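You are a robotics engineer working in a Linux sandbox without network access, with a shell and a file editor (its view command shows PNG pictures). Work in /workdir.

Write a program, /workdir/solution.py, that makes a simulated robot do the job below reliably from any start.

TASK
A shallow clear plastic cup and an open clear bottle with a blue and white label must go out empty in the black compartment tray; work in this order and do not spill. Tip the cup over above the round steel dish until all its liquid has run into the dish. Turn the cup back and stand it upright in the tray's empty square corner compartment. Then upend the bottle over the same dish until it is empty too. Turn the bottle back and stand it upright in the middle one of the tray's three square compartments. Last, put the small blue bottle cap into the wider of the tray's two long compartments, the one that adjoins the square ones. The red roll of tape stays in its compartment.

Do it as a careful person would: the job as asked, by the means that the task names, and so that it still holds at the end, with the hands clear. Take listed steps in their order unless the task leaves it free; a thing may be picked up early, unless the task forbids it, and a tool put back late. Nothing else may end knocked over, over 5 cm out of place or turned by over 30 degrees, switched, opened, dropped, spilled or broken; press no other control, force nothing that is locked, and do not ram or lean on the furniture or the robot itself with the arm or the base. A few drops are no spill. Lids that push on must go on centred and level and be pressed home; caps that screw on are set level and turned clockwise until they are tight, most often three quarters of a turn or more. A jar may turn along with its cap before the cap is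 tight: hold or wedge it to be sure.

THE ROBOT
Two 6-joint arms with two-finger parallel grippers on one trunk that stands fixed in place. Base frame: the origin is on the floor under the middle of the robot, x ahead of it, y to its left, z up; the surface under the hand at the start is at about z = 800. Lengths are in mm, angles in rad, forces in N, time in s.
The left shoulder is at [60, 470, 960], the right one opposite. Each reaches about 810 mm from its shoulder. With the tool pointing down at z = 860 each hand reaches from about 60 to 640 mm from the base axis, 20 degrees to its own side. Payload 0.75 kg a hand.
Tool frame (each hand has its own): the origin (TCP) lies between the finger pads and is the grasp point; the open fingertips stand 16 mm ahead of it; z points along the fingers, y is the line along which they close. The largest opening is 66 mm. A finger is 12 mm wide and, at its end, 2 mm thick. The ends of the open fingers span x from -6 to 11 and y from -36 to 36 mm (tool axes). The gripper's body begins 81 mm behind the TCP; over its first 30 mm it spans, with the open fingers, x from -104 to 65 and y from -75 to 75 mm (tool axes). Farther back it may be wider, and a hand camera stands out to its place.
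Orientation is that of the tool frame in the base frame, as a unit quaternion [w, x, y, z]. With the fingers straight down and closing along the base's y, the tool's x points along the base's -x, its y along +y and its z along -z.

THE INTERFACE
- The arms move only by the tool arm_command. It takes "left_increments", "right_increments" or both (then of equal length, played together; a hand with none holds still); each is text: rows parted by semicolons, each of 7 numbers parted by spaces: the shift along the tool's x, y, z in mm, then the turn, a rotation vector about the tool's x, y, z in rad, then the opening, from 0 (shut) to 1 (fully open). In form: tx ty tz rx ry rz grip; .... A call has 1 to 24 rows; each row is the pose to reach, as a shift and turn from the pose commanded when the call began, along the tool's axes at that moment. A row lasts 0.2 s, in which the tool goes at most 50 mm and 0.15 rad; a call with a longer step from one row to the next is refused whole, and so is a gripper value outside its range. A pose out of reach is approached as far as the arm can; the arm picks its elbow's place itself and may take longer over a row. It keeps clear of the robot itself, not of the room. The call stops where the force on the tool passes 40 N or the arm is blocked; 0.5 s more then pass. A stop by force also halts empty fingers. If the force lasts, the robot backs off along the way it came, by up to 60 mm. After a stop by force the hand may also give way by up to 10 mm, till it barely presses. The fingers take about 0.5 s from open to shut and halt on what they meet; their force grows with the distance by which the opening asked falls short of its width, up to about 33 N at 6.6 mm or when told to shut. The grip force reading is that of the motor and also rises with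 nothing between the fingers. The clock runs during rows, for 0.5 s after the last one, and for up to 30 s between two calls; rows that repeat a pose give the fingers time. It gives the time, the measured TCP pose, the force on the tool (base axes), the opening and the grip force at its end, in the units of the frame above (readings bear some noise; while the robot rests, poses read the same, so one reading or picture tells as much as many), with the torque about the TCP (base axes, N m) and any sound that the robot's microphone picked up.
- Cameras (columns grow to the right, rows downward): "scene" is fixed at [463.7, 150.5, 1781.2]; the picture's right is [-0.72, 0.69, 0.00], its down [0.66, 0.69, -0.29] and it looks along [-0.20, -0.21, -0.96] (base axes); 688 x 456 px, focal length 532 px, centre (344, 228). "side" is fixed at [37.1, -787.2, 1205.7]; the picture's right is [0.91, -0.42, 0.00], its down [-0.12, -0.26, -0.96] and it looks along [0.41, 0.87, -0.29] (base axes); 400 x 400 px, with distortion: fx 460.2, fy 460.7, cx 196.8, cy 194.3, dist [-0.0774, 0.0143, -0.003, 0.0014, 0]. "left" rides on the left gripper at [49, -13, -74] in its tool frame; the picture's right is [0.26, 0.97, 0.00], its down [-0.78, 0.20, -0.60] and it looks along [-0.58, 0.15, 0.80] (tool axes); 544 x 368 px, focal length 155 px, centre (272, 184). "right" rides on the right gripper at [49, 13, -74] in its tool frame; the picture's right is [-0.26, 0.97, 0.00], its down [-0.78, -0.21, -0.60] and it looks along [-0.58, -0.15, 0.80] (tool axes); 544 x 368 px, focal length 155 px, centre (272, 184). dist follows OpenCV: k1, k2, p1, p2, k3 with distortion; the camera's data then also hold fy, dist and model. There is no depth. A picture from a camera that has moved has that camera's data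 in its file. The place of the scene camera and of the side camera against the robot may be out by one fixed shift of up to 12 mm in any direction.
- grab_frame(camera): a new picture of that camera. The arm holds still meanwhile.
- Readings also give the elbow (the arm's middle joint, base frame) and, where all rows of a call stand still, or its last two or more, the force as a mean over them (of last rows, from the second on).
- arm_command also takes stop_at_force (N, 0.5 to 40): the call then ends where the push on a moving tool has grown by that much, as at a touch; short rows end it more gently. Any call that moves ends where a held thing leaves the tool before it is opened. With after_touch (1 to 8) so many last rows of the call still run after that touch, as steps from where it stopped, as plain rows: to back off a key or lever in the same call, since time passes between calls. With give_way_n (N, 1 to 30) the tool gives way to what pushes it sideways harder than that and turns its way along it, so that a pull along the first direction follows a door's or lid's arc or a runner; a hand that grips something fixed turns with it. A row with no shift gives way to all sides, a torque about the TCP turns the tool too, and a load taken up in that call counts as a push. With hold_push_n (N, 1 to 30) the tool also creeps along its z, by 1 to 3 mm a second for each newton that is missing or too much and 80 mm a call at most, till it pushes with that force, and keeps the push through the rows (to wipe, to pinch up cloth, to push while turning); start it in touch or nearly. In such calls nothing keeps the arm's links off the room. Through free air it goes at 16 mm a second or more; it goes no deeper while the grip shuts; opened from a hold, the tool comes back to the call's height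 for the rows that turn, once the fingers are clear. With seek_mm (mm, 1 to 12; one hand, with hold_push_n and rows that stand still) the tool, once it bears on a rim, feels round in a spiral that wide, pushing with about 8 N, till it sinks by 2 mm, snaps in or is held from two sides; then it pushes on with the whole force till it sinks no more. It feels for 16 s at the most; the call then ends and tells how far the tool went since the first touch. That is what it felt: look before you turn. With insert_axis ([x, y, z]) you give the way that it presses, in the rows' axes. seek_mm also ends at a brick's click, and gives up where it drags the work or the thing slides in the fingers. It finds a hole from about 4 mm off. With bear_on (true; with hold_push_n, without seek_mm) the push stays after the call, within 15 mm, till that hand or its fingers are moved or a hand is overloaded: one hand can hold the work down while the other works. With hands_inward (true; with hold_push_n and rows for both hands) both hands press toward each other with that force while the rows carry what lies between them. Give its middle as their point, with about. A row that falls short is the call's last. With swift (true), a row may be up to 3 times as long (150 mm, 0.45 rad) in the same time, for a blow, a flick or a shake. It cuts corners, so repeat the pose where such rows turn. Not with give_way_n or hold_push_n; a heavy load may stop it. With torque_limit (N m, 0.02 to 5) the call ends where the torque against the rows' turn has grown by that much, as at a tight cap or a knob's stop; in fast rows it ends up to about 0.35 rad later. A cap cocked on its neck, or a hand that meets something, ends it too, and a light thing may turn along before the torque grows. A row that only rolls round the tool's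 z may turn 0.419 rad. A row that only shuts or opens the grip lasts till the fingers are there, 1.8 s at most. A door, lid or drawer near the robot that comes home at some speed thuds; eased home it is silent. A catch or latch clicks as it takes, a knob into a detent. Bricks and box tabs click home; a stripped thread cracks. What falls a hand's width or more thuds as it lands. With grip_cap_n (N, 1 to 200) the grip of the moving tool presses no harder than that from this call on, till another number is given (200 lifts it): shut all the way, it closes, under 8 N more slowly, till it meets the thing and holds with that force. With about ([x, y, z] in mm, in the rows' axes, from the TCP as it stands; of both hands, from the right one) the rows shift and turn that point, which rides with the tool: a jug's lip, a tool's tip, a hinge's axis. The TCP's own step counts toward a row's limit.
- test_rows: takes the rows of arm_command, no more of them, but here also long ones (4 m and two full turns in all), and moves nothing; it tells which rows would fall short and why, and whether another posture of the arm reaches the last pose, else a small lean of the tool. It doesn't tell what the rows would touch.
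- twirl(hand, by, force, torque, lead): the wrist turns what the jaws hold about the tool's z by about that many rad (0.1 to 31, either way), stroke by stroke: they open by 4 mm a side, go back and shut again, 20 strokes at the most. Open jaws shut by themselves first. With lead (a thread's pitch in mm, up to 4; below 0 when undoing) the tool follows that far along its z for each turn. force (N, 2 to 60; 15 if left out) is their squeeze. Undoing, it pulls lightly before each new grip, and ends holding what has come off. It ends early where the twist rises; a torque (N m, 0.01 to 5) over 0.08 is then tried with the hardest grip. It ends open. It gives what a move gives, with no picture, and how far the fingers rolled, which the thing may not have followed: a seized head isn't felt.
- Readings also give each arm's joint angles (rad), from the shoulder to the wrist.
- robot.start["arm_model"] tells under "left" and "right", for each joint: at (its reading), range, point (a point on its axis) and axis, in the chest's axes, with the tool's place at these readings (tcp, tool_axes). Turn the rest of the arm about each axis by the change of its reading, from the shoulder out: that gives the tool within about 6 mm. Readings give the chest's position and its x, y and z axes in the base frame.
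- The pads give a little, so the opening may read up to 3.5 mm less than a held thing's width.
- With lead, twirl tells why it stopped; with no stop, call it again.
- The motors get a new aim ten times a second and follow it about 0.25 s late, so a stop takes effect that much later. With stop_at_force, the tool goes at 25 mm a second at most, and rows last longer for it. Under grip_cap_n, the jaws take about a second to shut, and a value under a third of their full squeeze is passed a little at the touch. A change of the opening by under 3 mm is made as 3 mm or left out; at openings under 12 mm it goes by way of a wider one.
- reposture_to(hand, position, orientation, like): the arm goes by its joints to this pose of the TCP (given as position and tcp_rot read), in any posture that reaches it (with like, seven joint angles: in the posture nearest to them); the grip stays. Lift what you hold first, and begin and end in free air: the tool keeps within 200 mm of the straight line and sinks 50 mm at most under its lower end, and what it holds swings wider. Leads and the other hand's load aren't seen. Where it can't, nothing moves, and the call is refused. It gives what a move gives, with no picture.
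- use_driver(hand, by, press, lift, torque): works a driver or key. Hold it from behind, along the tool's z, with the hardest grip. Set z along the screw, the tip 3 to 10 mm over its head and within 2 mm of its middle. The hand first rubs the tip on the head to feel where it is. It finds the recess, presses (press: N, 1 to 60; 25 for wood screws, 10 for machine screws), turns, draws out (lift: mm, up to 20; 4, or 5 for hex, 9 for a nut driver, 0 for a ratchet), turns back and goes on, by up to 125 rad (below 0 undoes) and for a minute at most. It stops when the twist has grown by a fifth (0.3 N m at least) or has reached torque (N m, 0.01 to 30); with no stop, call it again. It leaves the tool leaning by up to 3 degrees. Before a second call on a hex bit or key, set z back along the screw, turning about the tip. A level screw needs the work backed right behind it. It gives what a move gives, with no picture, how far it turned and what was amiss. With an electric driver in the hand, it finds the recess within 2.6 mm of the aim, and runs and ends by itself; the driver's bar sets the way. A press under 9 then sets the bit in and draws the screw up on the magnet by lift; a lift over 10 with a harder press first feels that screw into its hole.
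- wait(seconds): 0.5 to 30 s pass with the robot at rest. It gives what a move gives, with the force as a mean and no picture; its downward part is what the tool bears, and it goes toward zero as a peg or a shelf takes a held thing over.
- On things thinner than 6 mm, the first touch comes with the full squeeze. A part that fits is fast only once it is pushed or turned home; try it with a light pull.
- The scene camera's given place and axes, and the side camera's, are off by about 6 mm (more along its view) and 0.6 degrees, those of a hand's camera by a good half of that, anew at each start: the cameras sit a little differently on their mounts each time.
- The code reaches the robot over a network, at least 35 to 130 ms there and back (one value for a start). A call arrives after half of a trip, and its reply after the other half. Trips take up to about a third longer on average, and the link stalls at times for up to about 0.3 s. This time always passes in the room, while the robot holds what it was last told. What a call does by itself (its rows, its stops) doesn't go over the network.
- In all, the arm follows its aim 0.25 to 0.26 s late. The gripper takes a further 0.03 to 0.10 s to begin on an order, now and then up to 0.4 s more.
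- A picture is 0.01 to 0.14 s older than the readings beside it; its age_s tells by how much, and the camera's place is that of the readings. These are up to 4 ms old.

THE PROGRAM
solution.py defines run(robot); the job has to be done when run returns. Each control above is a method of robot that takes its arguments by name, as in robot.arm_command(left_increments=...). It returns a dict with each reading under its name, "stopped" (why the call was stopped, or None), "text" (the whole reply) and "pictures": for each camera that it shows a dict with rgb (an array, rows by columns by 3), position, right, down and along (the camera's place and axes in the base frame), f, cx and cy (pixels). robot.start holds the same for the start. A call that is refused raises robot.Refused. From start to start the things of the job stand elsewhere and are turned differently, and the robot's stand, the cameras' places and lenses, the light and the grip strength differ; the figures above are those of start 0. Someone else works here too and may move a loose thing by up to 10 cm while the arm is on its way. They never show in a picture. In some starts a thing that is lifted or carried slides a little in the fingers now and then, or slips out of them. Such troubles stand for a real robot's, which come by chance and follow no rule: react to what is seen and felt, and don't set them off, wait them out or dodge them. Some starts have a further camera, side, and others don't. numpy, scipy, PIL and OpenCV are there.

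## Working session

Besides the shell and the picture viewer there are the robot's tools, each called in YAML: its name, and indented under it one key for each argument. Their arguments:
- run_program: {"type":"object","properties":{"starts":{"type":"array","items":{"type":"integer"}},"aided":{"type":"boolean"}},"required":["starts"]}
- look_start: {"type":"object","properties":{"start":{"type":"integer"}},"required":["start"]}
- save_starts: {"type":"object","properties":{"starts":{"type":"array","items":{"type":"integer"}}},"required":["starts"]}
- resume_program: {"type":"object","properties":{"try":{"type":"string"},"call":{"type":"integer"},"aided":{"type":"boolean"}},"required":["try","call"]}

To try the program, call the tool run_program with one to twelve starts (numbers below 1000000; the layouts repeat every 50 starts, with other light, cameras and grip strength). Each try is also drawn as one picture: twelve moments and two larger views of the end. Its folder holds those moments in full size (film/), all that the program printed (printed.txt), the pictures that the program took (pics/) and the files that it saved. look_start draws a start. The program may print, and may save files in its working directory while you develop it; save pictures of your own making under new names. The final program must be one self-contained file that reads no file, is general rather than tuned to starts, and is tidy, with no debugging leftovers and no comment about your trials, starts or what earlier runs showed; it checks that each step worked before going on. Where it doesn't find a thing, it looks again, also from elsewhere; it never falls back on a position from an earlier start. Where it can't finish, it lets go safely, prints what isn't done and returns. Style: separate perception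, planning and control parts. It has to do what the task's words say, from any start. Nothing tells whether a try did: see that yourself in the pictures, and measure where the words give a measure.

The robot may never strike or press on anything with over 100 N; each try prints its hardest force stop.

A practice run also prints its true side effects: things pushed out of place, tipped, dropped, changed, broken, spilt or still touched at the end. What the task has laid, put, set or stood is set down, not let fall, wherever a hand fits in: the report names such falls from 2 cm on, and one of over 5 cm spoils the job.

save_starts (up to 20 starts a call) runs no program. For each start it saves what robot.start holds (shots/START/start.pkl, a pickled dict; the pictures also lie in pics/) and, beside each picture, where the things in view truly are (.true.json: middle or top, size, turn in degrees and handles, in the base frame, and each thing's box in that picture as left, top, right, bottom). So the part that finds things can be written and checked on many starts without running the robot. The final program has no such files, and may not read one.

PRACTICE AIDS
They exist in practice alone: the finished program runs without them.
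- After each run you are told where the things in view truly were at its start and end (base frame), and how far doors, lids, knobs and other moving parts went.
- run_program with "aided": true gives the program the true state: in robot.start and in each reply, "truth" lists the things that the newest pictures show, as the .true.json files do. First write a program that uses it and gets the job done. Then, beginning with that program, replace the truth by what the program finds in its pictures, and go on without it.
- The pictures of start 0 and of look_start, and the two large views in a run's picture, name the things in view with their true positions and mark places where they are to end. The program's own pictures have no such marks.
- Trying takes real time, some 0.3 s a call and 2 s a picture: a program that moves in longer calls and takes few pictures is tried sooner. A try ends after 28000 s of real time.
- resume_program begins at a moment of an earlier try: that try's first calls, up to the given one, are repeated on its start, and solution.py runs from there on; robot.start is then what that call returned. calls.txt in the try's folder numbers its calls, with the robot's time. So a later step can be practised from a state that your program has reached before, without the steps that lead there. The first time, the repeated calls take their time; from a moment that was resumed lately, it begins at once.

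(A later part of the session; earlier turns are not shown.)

View /workdir/dev/m1.png

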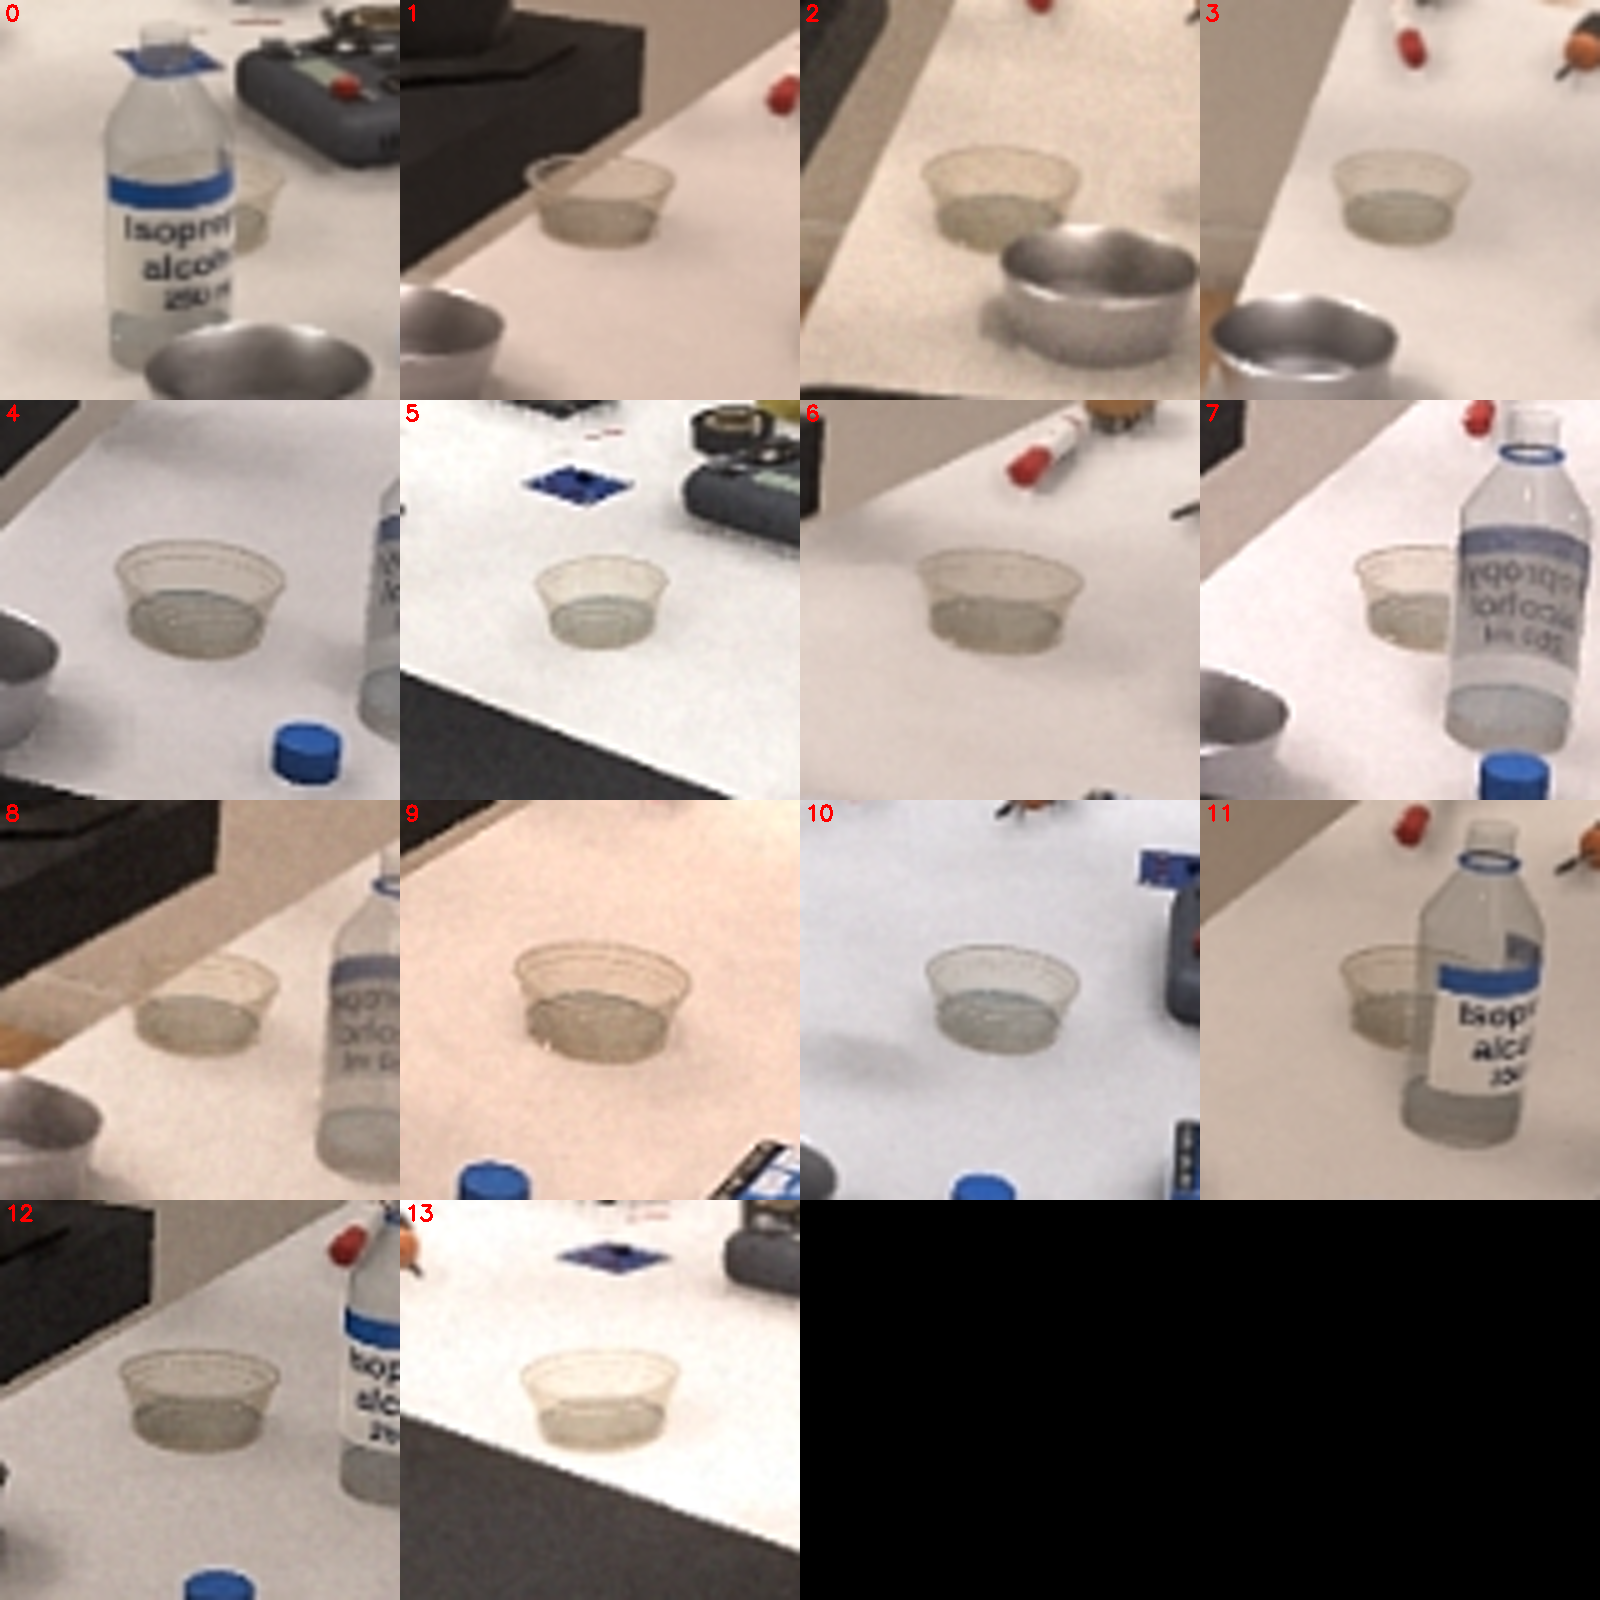

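View /workdir/dev/m2.png

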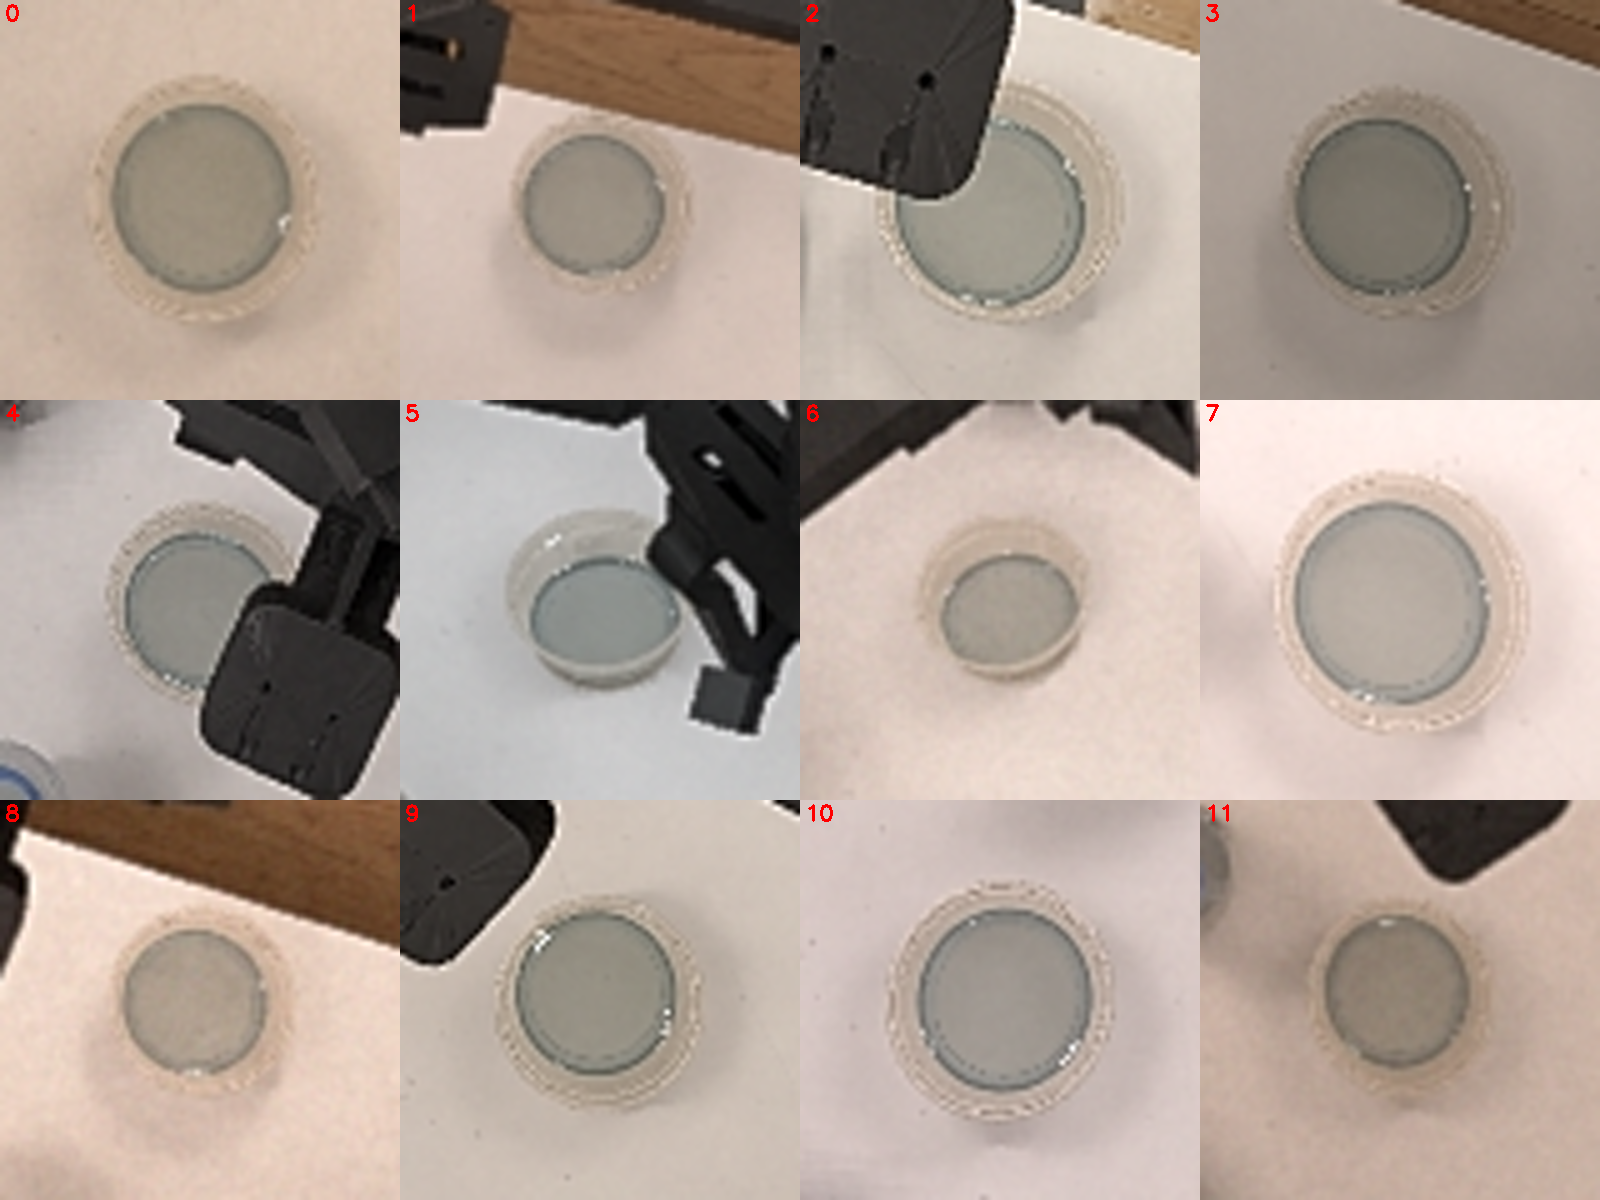

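View /workdir/dev/m3.png

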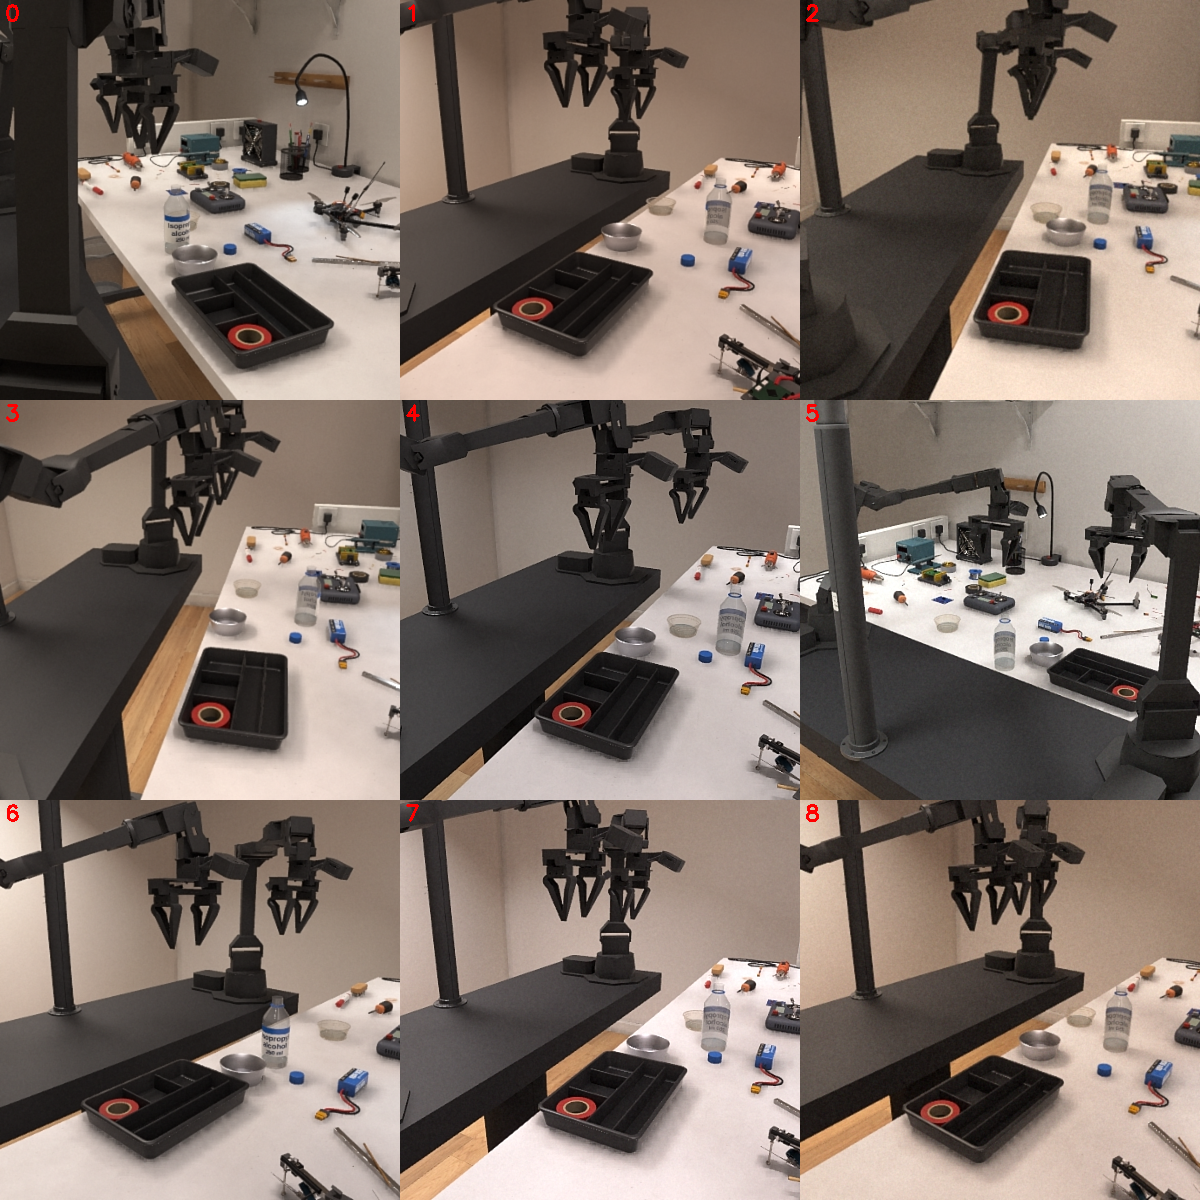

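```bash
cd /workdir; cat > dev/lib0.py <<'E'
import numpy as np, pickle, time
from scipy.spatial.transform import Rotation as Rot
def rv(v): return Rot.from_rotvec(np.asarray(v,float)).as_matrix()
def tov(R): return Rot.from_matrix(R).as_rotvec()
def q2R(q): return Rot.from_quat([q[1],q[2],q[3],q[0]]).as_matrix()
def R2q(R):
    q=Rot.from_matrix(R).as_quat(); return [float(q[3]),float(q[0]),float(q[1]),float(q[2])]
def T_(R,p):
    T=np.eye(4); T[:3,:3]=R; T[:3,3]=p; return T
def inv(T): return T_(T[:3,:3].T,-T[:3,:3].T@T[:3,3])
def Rx(a): return rv([a,0,0])
def Ry(a): return rv([0,a,0])
def Rz(a): return rv([0,0,a])
TOOL0=np.array([[0,0,1.],[0,1,0],[-1,0,0]])
def toolR(heading,pitch,roll=0):
    return Rz(heading)@Ry(pitch)@Rx(roll)@TOOL0
SH={'left':np.array([60,470,960.]),'right':np.array([60,-470,960.])}
SG={'left':-1,'right':1}
def fk(hand,q,full=False):
    s=SG[hand]
    R1=Rz(s*q[0]); R2=R1@Ry(q[1]); e=SH[hand]+R2@[60,0,300]
    R3=R2@Ry(q[2]-np.pi/2); w=e+R3@[300,0,0]
    R4=R3@Rx(s*q[3]); R5=R4@Ry(q[4]); R6=R5@Rx(s*q[5])
    T=T_(R6@TOOL0,w+R6@[199.7,0,0])
    if full: return T,[SH[hand],SH[hand],e,w,w,w],[s*R1[:,2],R2[:,1],R3[:,1],s*R4[:,0],R5[:,1],s*R6[:,0]]
    return T
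def q6(r,hand):
    j=r[hand+'_joint angles']; return np.array([j[0],j[1],j[3],j[4],j[5],j[6]])
def pose(r,hand): return T_(q2R(r[hand+'_tcp_rot']),r[hand+'_position'])
class Rec:
    def __init__(s,robot):
        s.robot=robot; s.log=[]; s.r=robot.start; s.cmd={h:pose(s.r,h) for h in SH}; s.g={h:1.0 for h in SH}
        s.add('start',{},robot.start)
    def add(s,name,kw,r):
        d={k:v for k,v in r.items() if k!='pictures'}
        d['call']=name; d['kw']=kw; d['cmd']={h:s.cmd[h].copy() for h in s.cmd}
        d['pics']=list(r.get('pictures',{}).keys())
        if name in('grab_frame','start'): d['pictures']={c:dict(p) for c,p in r['pictures'].items()}
        s.log.append(d)
        if 'left_position' in r: s.r=r
        return r
    def call(s,name,**kw):
        return s.add(name,kw,getattr(s.robot,name)(**kw))
    def save(s): pickle.dump(s.log,open('log.pkl','wb'))
    def repost(s,hand,T,**kw):
        s.cmd[hand]=T.copy()
        return s.call('reposture_to',hand=hand,position=[float(v) for v in T[:3,3]],orientation=R2q(T[:3,:3]),**kw)
    def path(s,hand,Ts,grip=None,**kw):
        if grip is not None: s.g[hand]=grip
        for i in range(0,len(Ts),24):
            C=inv(s.cmd[hand]); rows=[]
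            for T in Ts[i:i+24]:
                D=C@T; rows.append(' '.join('%.4f'%v for v in [*D[:3,3],*tov(D[:3,:3]),s.g[hand]]))
            s.cmd[hand]=Ts[i:i+24][-1].copy()
            r=s.call('arm_command',**{hand+'_increments':'; '.join(rows)},**kw)
            if r['stopped']: print('STOPPED',r['stopped']); break
        return r
    def line(s,hand,T,step=30,astep=0.1,grip=None,hold=1,**kw):
        A=s.cmd[hand]; d=T[:3,3]-A[:3,3]; w=tov(T[:3,:3]@A[:3,:3].T)
        n=int(max(1,np.ceil(np.linalg.norm(d)/step),np.ceil(np.linalg.norm(w)/astep)))
        Ts=[T_(rv(w*k/n)@A[:3,:3],A[:3,3]+d*k/n) for k in range(1,n+1)]+[T]*hold
        return s.path(hand,Ts,grip,**kw)
    def rep(s,hand,tag=''):
        P=pose(s.r,hand); C=s.cmd[hand]
        print(tag,hand,'t',s.r['t'],'pos',P[:3,3].round(1),'err',(P[:3,3]-C[:3,3]).round(1),np.degrees(tov(P[:3,:3]@C[:3,:3].T)).round(1),'q',q6(s.r,hand),'F',s.r[hand+'_wrist_force'],'gap',s.r[hand+'_finger_gap'],s.r[hand+'_gripper_force'])
    def pic(s,cam): return s.call('grab_frame',camera=cam)['pictures'][cam]
def truth(r,name):
    return [t for t in r['truth'] if t['name']==name]
def headto(hand,p): return np.arctan2(p[1]-SH[hand][1],p[0]-SH[hand][0])
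E
python3 - <<'E'
import sys; sys.path.insert(0,'/workdir/dev')
from lib0 import *
for i in range(4):
    s=pickle.load(open(f'/workdir/shots/{i}/start.pkl','rb'))
    for h in SH:
        a=s['arm_model'][h]; q=np.array(a['at'])[[0,1,3,4,5,6]]
        T=fk(h,q); P=pose(s,h)
        print(h,(T[:3,3]-np.array(a['tcp'])-[0,0,960]).round(2),(T[:3,3]-P[:3,3]).round(2),np.degrees(tov(T[:3,:3]@P[:3,:3].T)).round(2), (fk(h,q6(s,h))[:3,3]-P[:3,3]).round(2))
        p=s['pictures'][h]; C=inv(P)@T_(np.c_[p['right'],p['down'],p['along']],p['position']); print(C[:3].round(3).tolist(),p['f'])
E
cat > dev/e1.py <<'E'
def run(robot):
    R=Rec(robot)
    try:
        print(robot.start.keys()); print(robot.start.get('truth'))
        t0=time.time()
        r=R.line('left',R.cmd['left']); print(r.keys(), r['pictures'].keys(), time.time()-t0); print(r['text']); R.rep('left')
        r=R.repost('right',T_(toolR(0.2,1.5),[330,-450,1100])); print(r['text']); R.rep('right')
        r=R.repost('left',T_(toolR(-0.2,1.5),[330,450,1100])); R.rep('left')
        t0=time.time(); r=R.call('grab_frame',camera='scene'); print(r.keys(),time.time()-t0); print(r['text'])
        R.pic('side')
        for p,pit,roll in [([330,-200,980],1.57,0),([385,-230,900],1.57,0),([385,-150,880],1.57,1.0),([385,-100,920],1.2,0),([385,-230,900],1.57,-1.57),([385,-230,900],1.57,2.8),([385,-230,950],0.8,0)]:
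            R.line('right',T_(toolR(headto('right',p),pit,roll),p)); R.rep('right'); R.pic('right')
        R.line('right',T_(toolR(0.2,1.5),[330,-450,1100]))
        for p,pit,roll in [([460,190,1000],1.57,0),([460,190,880],1.57,0),([470,210,870],1.57,-1.2),([470,210,1010],1.2,0),([386,-34,1020],1.0,0),([386,-100,1020],0.7,0),([386,-150,1020],0.4,0),([386,-100,1020],0.4,1.5),([386,-100,1020],0.4,2.9),([386,-100,1020],0.4,0),([386,-100,1020],0.4,-1.5)]:
            R.line('left',T_(toolR(headto('left',p),pit,roll),p)); R.rep('left'); R.pic('left')
            if pit<0.5: R.pic('side'); R.pic('scene')
    finally:
        R.save()
E
cat dev/lib0.py dev/e1.py > solution.py
```

```text
left [ 0.2  -0.38 -0.18] [ 0.3  -0.18 -0.08] [ 0.07  0.06 -0.03] [-0.34 -0.26  0.54]
[[0.257, -0.776, -0.577, 48.313], [0.967, 0.206, 0.154, -12.764], [-0.0, -0.597, 0.803, -73.142]] 155.1
right [ 0.15  0.35 -0.05] [ 0.05  0.25 -0.15] [-0.09  0.09  0.01] [-0.08  0.37  0.2 ]
[[-0.256, -0.776, -0.576, 48.716], [0.967, -0.204, -0.155, 12.608], [0.002, -0.597, 0.802, -73.512]] 155.1
left [ 0.15 -0.44 -0.01] [ 0.05 -0.24  0.09] [ 0.06 -0.01 -0.  ] [ 0.49 -0.25  0.52]
[[0.257, -0.775, -0.578, 48.711], [0.966, 0.205, 0.155, -12.868], [-0.002, -0.598, 0.801, -72.841]] 155.1
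right [ 0.12  0.4  -0.  ] [ 0.22  0.4  -0.  ] [0.01 0.03 0.08] [ 0.2   0.38 -0.28]
[[-0.255, -0.775, -0.578, 48.695], [0.967, -0.205, -0.152, 12.863], [-0.001, -0.597, 0.802, -73.638]] 155.1
left [ 0.17 -0.4  -0.1 ] [ 0.07 -0.2  -0.1 ] [ 0.04 -0.01 -0.07] [ 0.07 -0.51 -0.11]
[[0.255, -0.775, -0.578, 48.658], [0.967, 0.204, 0.154, -12.567], [-0.001, -0.598, 0.802, -72.842]] 155.1
right [ 0.24  0.32 -0.  ] [ 0.14  0.22 -0.1 ] [-0.09  0.06  0.09] [ 0.12  0.29 -0.12]
[[-0.256, -0.776, -0.577, 48.491], [0.967, -0.205, -0.153, 12.809], [0.0, -0.597, 0.803, -73.719]] 155.1
left [ 0.2  -0.3  -0.04] [ 0.   -0.3  -0.04] [-0.08  0.08 -0.05] [-0.4 -0.4  0.2]
[[0.257, -0.777, -0.575, 48.657], [0.967, 0.207, 0.152, -12.814], [0.001, -0.595, 0.804, -72.717]] 155.1
right [ 0.1   0.39 -0.12] [ 0.1   0.49 -0.32] [0.03 0.04 0.02] [ 0.35  0.28 -0.55]
[[-0.255, -0.777, -0.576, 48.315], [0.967, -0.205, -0.152, 13.213], [-0.0, -0.596, 0.803, -73.575]] 155.1
```

run_program:
  starts: [0]
  aided: true

```text
start 0: the program ran to its end; ended at 63 s after 54 calls; force stops 1, the hardest at 40 N; side effects: none; picture: runs/003_start0/film.png
truly, at the start (base frame, mm): clear scrap cup middle [460.0, 190.0, 816.0], turned 163.0 degrees; steel dish middle [386.0, -34.0, 818.0], turned -81.0 degrees; tray top [347.0, -156.0, 804.0], turned -90.0 degrees; alcohol bottle middle [390.0, 66.0, 874.0], turned 11.0 degrees; tray top [347.0, -230.0, 804.0], turned -90.0 degrees; lid middle [490.0, 10.0, 808.0], turned -90.0 degrees; tray top [406.0, -230.0, 804.0], turned -90.0 degrees; parts tray middle [385.0, -230.0, 817.0], turned -90.0 degrees; insulating tape middle [347.0, -304.0, 813.0], turned -90.0 degrees; flight battery middle [585.0, 50.0, 814.0], turned -90.0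 degrees; blue battery plug middle [585.0, -79.0, 804.0], turned 0.0 degrees; red lead of the blue battery middle [596.0, -25.0, 804.0]; black lead of the blue battery middle [606.0, -25.0, 803.0]
truly, at the end (base frame, mm): clear scrap cup middle [460.0, 190.0, 816.0], turned 163.0 degrees; steel dish middle [386.0, -34.0, 818.0], turned -81.0 degrees; tray top [347.0, -156.0, 804.0], turned -90.0 degrees; alcohol bottle middle [390.0, 66.0, 874.0], turned 11.0 degrees; tray top [347.0, -230.0, 804.0], turned -90.0 degrees; lid middle [490.0, 10.0, 808.0], turned -90.0 degrees; tray top [406.0, -230.0, 804.0], turned -90.0 degrees; parts tray middle [385.0, -230.0, 817.0], turned -90.0 degrees; blue battery plug middle [585.0, -79.0, 804.0], turned 0.0 degrees; insulating tape middle [347.0, -304.0, 813.0], turned -90.0 degrees; red lead of the blue battery middle [596.0, -25.0, 804.0]; black lead of the blue battery middle [606.0, -25.0, 803.0]; flight battery middle [585.0, 50.0, 814.0], turned -90.0 degrees; thin bamboo skewer middle [699.0, -155.0, 809.0], turned 131.0 degrees; right tricopter motor middle [660.0, -279.0, 822.0], turned to -0.0 degrees (shut 0.0, open 360.0); front left propeller middle [759.0, -43.0, 835.0], turned -90.0 degrees
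truly, parts that move: tail tricopter motor turns from 0 (shut) to 360 (open) degrees: -0 at the start, -0 to -0 on the way, -0 at the end; throttle stick turns from -26 (shut) to 26 (open) degrees: -26 at the start, -26 to -26 on the way, -26 at the end; right tricopter motor turns from 0 (shut) to 360 (open) degrees: -0 at the start, -0 to -0 on the way, -0 at the end; pitch stick turns from -26 (shut) to 26 (open) degrees: 0 at the start, 0 to 0 on the way, 0 at the end; beeper switch slides from 0 (shut) to 10 (open) mm: 0 at the start, 0 to 0 on the way, 0 at the end; arming switch slides from 0 (shut) to 10 (open) mm: 0 at the start, 0 to 0 on the way, 0 at the end; radio power switch slides from 0 (shut) to 10 (open) mm: 0 at the start, 0 to 0 on the way, 0 at the end
5] [-1.7  1.8 -0.1] q [ 0.848  0.34   1.689  0.003  0.785 -0.003] F [12.7, 13.9, -2.3] gap 66.0 0.1
 right t 19.0 pos [ 382.8 -231.   885.1] err [ -2.2  -1.  -14.9] [-1.1  1.7 -0. ] q [ 0.637  0.3    1.772  0.002  1.105 -1.571] F [12.4, 9.3, -3.9] gap 66.0 0.0
 right t 23.1 pos [ 381.7 -231.   885.6] err [ -3.3  -1.  -14.4] [ -1.9   1.3 -23.9] q [ 6.410e-01  2.980e-01  1.773e+00 -3.000e-03  1.108e+00 -3.061e+00] F [7.6, 5.5, -2.6] gap 66.0 0.0
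 right t 24.7 pos [ 378.1 -227.7  886.2] err [ -6.9   2.3 -63.8] [  54.7   33.5 -167.1] q [ 0.682  0.298  1.772 -0.07   1.115 -3.058] F [3.7, 2.6, -5.2] gap 66.0 0.1
 left t 30.5 pos [458.1 192.9 994.1] err [-1.9  2.9 -5.9] [0.7 0.7 0.3] q [ 0.609  0.468  1.127 -0.003  1.564  0.003] F [-18.2, 12.5, -5.5] gap 66.0 0.0
 left t 32.1 pos [459.9 190.8 879. ] err [-0.1  0.8 -1. ] [0.3 0.2 0.1] q [ 0.611  0.552  1.379 -0.003  1.216  0.002] F [2.8, -1.6, 6.0] gap 66.0 0.1
 left t 35.6 pos [469.2 209.  867.7] err [-0.8 -1.  -2.3] [ 0.2  0.1 -0.6] q [ 0.569  0.557  1.41  -0.002  1.176  1.194] F [3.5, -2.4, 5.5] gap 66.0 0.0
 left t 39.0 pos [470.3 208.8 989.3] err [  0.3  -1.2 -20.7] [1.5 2.1 0.2] q [ 0.569  0.236  1.532 -0.007  1.047  0.009] F [15.2, -10.4, 2.3] gap 66.0 0.0
 left t 41.6 pos [ 391.4  -26.6 1011.2] err [ 5.4  7.4 -8.8] [1.5 0.3 0.4] q [ 0.984  0.489  1.133 -0.007  0.974 -0.007] F [-6.2, 16.5, -1.1] gap 66.0 0.0
 left t 43.3 pos [ 423.8  -71.9 1024.5] err [37.8 28.1  4.5] [ 1.5 -1.7  2.7] q [ 0.983  0.529  1.155 -0.019  0.595 -0.028] F [1.4, 37.9, 5.2] gap 66.0 0.1
 left t 44.3 pos [ 399.2 -111.8 1013.2] err [13.2 38.2 -6.8] [10.1  5.3  2.5] q [ 1.044  0.576  1.175 -0.009  0.419  0.005] F [-5.9, 6.1, 1.6] gap 66.0 0.0
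STOPPED stopped in row 12 (left hand): the force on the tool passed its limit at 40 N (the readings are from after the stop) (hand on the other arm); the commanded pose is now the measured one
 left t 47.5 pos [387.6 -89.6 998.5] err [  1.6  10.4 -21.5] [-2.  28.4 14.9] q [ 1.042  0.503  1.333 -0.005  0.358 -0.986] F [-5.8, 8.4, -1.4] gap 66.0 0.1
 left t 51.3 pos [386.9 -90.4 999.7] err [  0.9   9.6 -20.3] [-1.9 28.7 14.8] q [ 1.042  0.504  1.328  0.014  0.363 -2.402] F [-5.0, 6.7, -2.2] gap 66.0 0.1
 left t 58.6 pos [387.  -90.6 995.8] err [  1.    9.4 -24.2] [-1.6 28.6 14.8] q [1.042 0.51  1.328 0.003 0.363 0.508] F [-2.7, 6.6, -3.6] gap 66.0 0.1
 left t 62.6 pos [387.1 -91.  996.4] err [  1.1   9.  -23.6] [-1.8 28.7 14.8] q [1.042 0.51  1.328 0.01  0.36  2.004] F [2.1, -3.0, 1.2] gap 66.0 0.0
```

```bash
cd /workdir/runs/003_start0; ls . pics | head -40; cut -c1-330 printed.txt | sed -n '3,90p' | grep -v '^right_\|^chest' | head -70; head -8 calls.txt | cut -c1-200
```

```text
.:
calls.txt
film
film.png
log.pkl
pics
printed.txt
solution.py

pics:
000_left.json
000_left.png
000_right.json
000_right.png
000_scene.json
000_scene.png
000_side.json
000_side.png
004_scene.json
004_scene.png
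005_side.json
005_side.png
007_right.json
007_right.png
009_right.json
009_right.png
012_right.json
012_right.png
014_right.json
014_right.png
017_right.json
017_right.png
019_right.json
019_right.png
023_right.json
023_right.png
027_left.json
027_left.png
029_left.json
029_left.png
dict_keys(['stopped', 'text', 't', 'left_position', 'left_tcp_rot', 'left_wrist_force', 'left_mean force', 'left_ft_torque', 'left_finger_gap', 'left_gripper_force', 'left_joint angles', 'left_elbow', 'right_position', 'right_tcp_rot', 'right_wrist_force', 'right_mean force', 'right_ft_torque', 'right_finger_gap', 'right_gripper
t: 1.0
left_position: [283.5, 61.9, 1080.1]
left_tcp_rot: [-0.003, 0.001, 1.0, 0.005]
left_wrist_force: [5.4, -8.9, 6.4]
left_mean force: [4.15, -6.92, 5.61]
left_ft_torque: [0.33, 0.15, 0.01]
left_finger_gap: 66.0
left_gripper_force: 0.1
left_joint angles: [1.07, 0.415, 0.0, 0.922, 0.002, 1.817, 1.066]
left_elbow: [144.0, 316.0, 1209.9]
left joints allow a turn about the tool's z of: [4.014, -1.92]
 left t 1.0 pos [ 283.5   61.9 1080.1] err [ 0.2 -0.2 -0.1] [0. 0. 0.] q [1.07  0.415 0.922 0.002 1.817 1.066] F [5.4, -8.9, 6.4] gap 66.0 0.1
t: 2.9
left_position: [283.4, 61.8, 1079.9]
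left_tcp_rot: [-0.003, 0.001, 1.0, 0.005]
left_wrist_force: [2.6, -5.5, 3.9]
left_ft_torque: [0.33, 0.11, 0.03]
left_finger_gap: 66.0
left_gripper_force: 0.0
left_joint angles: [1.07, 0.415, 0.0, 0.922, 0.002, 1.815, 1.066]
left_elbow: [144.0, 316.0, 1209.9]
 right t 2.9 pos [ 333.5 -448.9 1093.6] err [ 3.5  1.1 -6.4] [-0.1  1.5  0. ] q [ 0.07  -0.304  1.778  0.01   1.625 -0.131] F [12.4, 2.3, 9.2] gap 66.0 0.0
 left t 4.8 pos [ 333.2  448.8 1093.3] err [ 3.2 -1.2 -6.7] [ 0.2  1.5 -0. ] q [ 0.073 -0.304  1.778  0.007  1.625 -0.127] F [14.1, -2.2, 8.1] gap 66.0 0.0
dict_keys(['stopped', 'text', 'taken', 'truth', 'pictures']) 1.4226536750793457
taken
 right t 7.7 pos [ 327.4 -203.1  973.9] err [-2.6 -3.1 -6.1] [-1.   0.6 -0.2] q [ 0.787  0.11   1.724 -0.005  1.328  0.005] F [-9.4, -11.3, -3.4] gap 66.0 0.0
 right t 9.3 pos [ 383.8 -228.9  898.4] err [-1.2  1.1 -1.6] [-0.4  0.1  0.4] q [ 0.642  0.269  1.77  -0.005  1.11   0.   ] F [0.6, 1.8, 5.0] gap 66.0 0.0
 right t 11.9 pos [ 382.7 -154.4  874.4] err [-2.3 -4.4 -5.6] [-0.6  0.8 -0. ] q [0.773 0.452 1.567 0.002 1.14  0.997] F [-10.4, -11.9, 1.4] gap 66.0 0.1
 right t 15.2 pos [ 383.4 -102.3  900.5] err [ -1.6  -2.3 -19.5] [-1.7  1.8 -0.1] q [ 0.848  0.34   1.689  0.003  0.785 -0.003] F [12.7, 13.9, -2.3] gap 66.0 0.1
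 right t 19.0 pos [ 382.8 -231.   885.1] err [ -2.2  -1.  -14.9] [-1.1  1.7 -0. ] q [ 0.637  0.3    1.772  0.002  1.105 -1.571] F [12.4, 9.3, -3.9] gap 66.0 0.0
 right t 23.1 pos [ 381.7 -231.   885.6] err [ -3.3  -1.  -14.4] [ -1.9   1.3 -23.9] q [ 6.410e-01  2.980e-01  1.773e+00 -3.000e-03  1.108e+00 -3.061e+00] F [7.6, 5.5, -2.6] gap 66.0 0.0
 right t 24.7 pos [ 378.1 -227.7  886.2] err [ -6.9   2.3 -63.8] [  54.7   33.5 -167.1] q [ 0.682  0.298  1.772 -0.07   1.115 -3.058] F [3.7, 2.6, -5.2] gap 66.0 0.1
 left t 30.5 pos [458.1 192.9 994.1] err [-1.9  2.9 -5.9] [0.7 0.7 0.3] q [ 0.609  0.468  1.127 -0.003  1.564  0.003] F [-18.2, 12.5, -5.5] gap 66.0 0.0
 left t 32.1 pos [459.9 190.8 879. ] err [-0.1  0.8 -1. ] [0.3 0.2 0.1] q [ 0.611  0.552  1.379 -0.003  1.216  0.002] F [2.8, -1.6, 6.0] gap 66.0 0.1
 left t 35.6 pos [469.2 209.  867.7] err [-0.8 -1.  -2.3] [ 0.2  0.1 -0.6] q [ 0.569  0.557  1.41  -0.002  1.176  1.194] F [3.5, -2.4, 5.5] gap 66.0 0.0
 left t 39.0 pos [470.3 208.8 989.3] err [  0.3  -1.2 -20.7] [1.5 2.1 0.2] q [ 0.569  0.236  1.532 -0.007  1.047  0.009] F [15.2, -10.4, 2.3] gap 66.0 0.0
 left t 41.6 pos [ 391.4  -26.6 1011.2] err [ 5.4  7.4 -8.8] [1.5 0.3 0.4] q [ 0.984  0.489  1.133 -0.007  0.974 -0.007] F [-6.2, 16.5, -1.1] gap 66.0 0.0
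 left t 43.3 pos [ 423.8  -71.9 1024.5] err [37.8 28.1  4.5] [ 1.5 -1.7  2.7] q [ 0.983  0.529  1.155 -0.019  0.595 -0.028] F [1.4, 37.9, 5.2] gap 66.0 0.1
 left t 44.3 pos [ 399.2 -111.8 1013.2] err [13.2 38.2 -6.8] [10.1  5.3  2.5] q [ 1.044  0.576  1.175 -0.009  0.419  0.005] F [-5.9, 6.1, 1.6] gap 66.0 0.0
STOPPED stopped in row 12 (left hand): the force on the tool passed its limit at 40 N (the readings are from after the stop) (hand on the other arm); the commanded pose is now the measured one
 left t 47.5 pos [387.6 -89.6 998.5] err [  1.6  10.4 -21.5] [-2.  28.4 14.9] q [ 1.042  0.503  1.333 -0.005  0.358 -0.986] F [-5.8, 8.4, -1.4] gap 66.0 0.1
 left t 51.3 pos [386.9 -90.4 999.7] err [  0.9   9.6 -20.3] [-1.9 28.7 14.8] q [ 1.042  0.504  1.328  0.014  0.363 -2.402] F [-5.0, 6.7, -2.2] gap 66.0 0.1
 left t 58.6 pos [387.  -90.6 995.8] err [  1.    9.4 -24.2] [-1.6 28.6 14.8] q [1.042 0.51  1.328 0.003 0.363 0.508] F [-2.7, 6.6, -3.6] gap 66.0 0.1
 left t 62.6 pos [387.1 -91.  996.4] err [  1.1   9.  -23.6] [-1.8 28.7 14.8] q [1.042 0.51  1.328 0.01  0.36  2.004] F [2.1, -3.0, 1.2] gap 66.0 0.0
1 1.0 s arm_command
2 2.9 s reposture_to
3 4.8 s reposture_to
4 4.8 s grab_frame
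5 4.9 s grab_frame
6 7.7 s arm_command
7 7.7 s grab_frame
8 9.3 s arm_command
```

```bash
cd /workdir; cat > dev/pics.py <<'E'
import pickle, sys, numpy as np, cv2
# pics.py run out zoom ncol cam idx...
L=pickle.load(open(f'runs/{sys.argv[1]}/log.pkl','rb'))
z=float(sys.argv[3]); n=int(sys.argv[4]); cam=sys.argv[5]
P=[(i,d['pictures'][c]) for i,d in enumerate(L) if 'pictures' in d for c in d['pictures'] if c in cam.split(',') and i>0]
sel=[int(a) for a in sys.argv[6:]] or range(len(P))
ims=[]
for k in sel:
    i,p=P[k]; im=cv2.resize(p['rgb'],None,fx=z,fy=z,interpolation=cv2.INTER_CUBIC)
    cv2.putText(im,f'{k} c{i}',(5,20),0,0.7,(255,0,0),2); ims.append(im)
H=max(i.shape[0] for i in ims); W=max(i.shape[1] for i in ims)
ims=[cv2.copyMakeBorder(i,0,H-i.shape[0],0,W-i.shape[1],0) for i in ims]
while len(ims)%n: ims.append(ims[0]*0)
cv2.imwrite(sys.argv[2],np.vstack([np.hstack(ims[j:j+n]) for j in range(0,len(ims),n)])[...,::-1]); print(len(P))
E
python3 dev/pics.py 003_start0 dev/m1.png 1.2 3 left,right 0 1 2 3 4 7 8 9 10
```

```text
18
```

View /workdir/dev/m1.png

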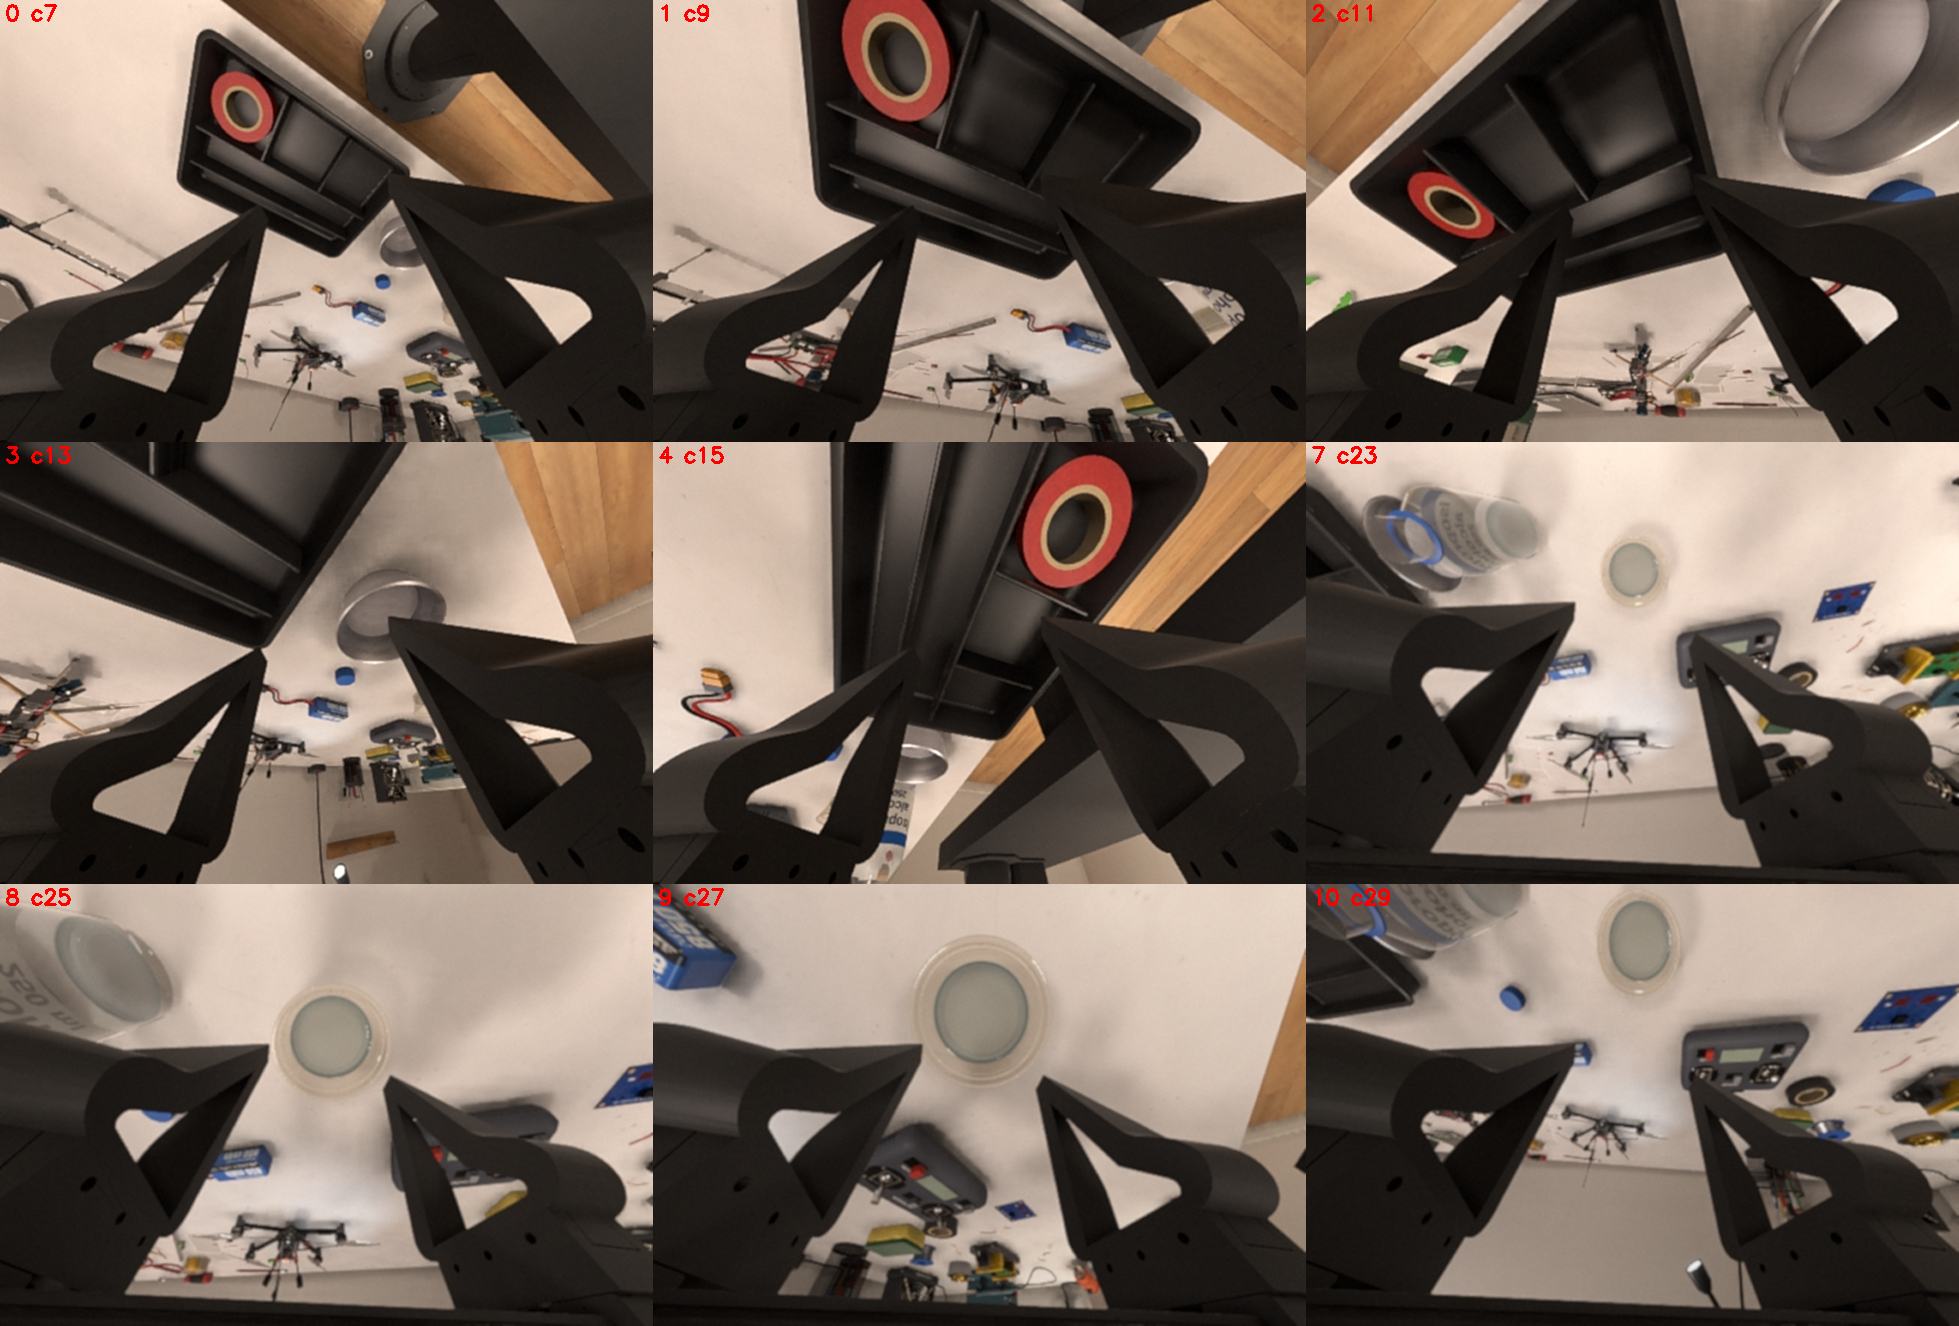

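```bash
cd /workdir; python3 dev/pics.py 003_start0 dev/m1.png 2 2 scene,side 0 2 4 6; ls runs/003_start0/film; python3 -c "
from PIL import Image
import glob
for f in sorted(glob.glob('runs/003_start0/film/*'))[:3]+['runs/003_start0/film.png']: print(f,Image.open(f).size)"
```

```text
12
00_0s.png
01_5s.png
02_19s.png
03_25s.png
04_31s.png
05_36s.png
06_45s.png
07_48s.png
08_51s.png
09_57s.png
10_63s.png
11_63s.png
runs/003_start0/film/00_0s.png (640, 400)
runs/003_start0/film/01_5s.png (640, 400)
runs/003_start0/film/02_19s.png (640, 400)
runs/003_start0/film.png (1280, 1000)
```

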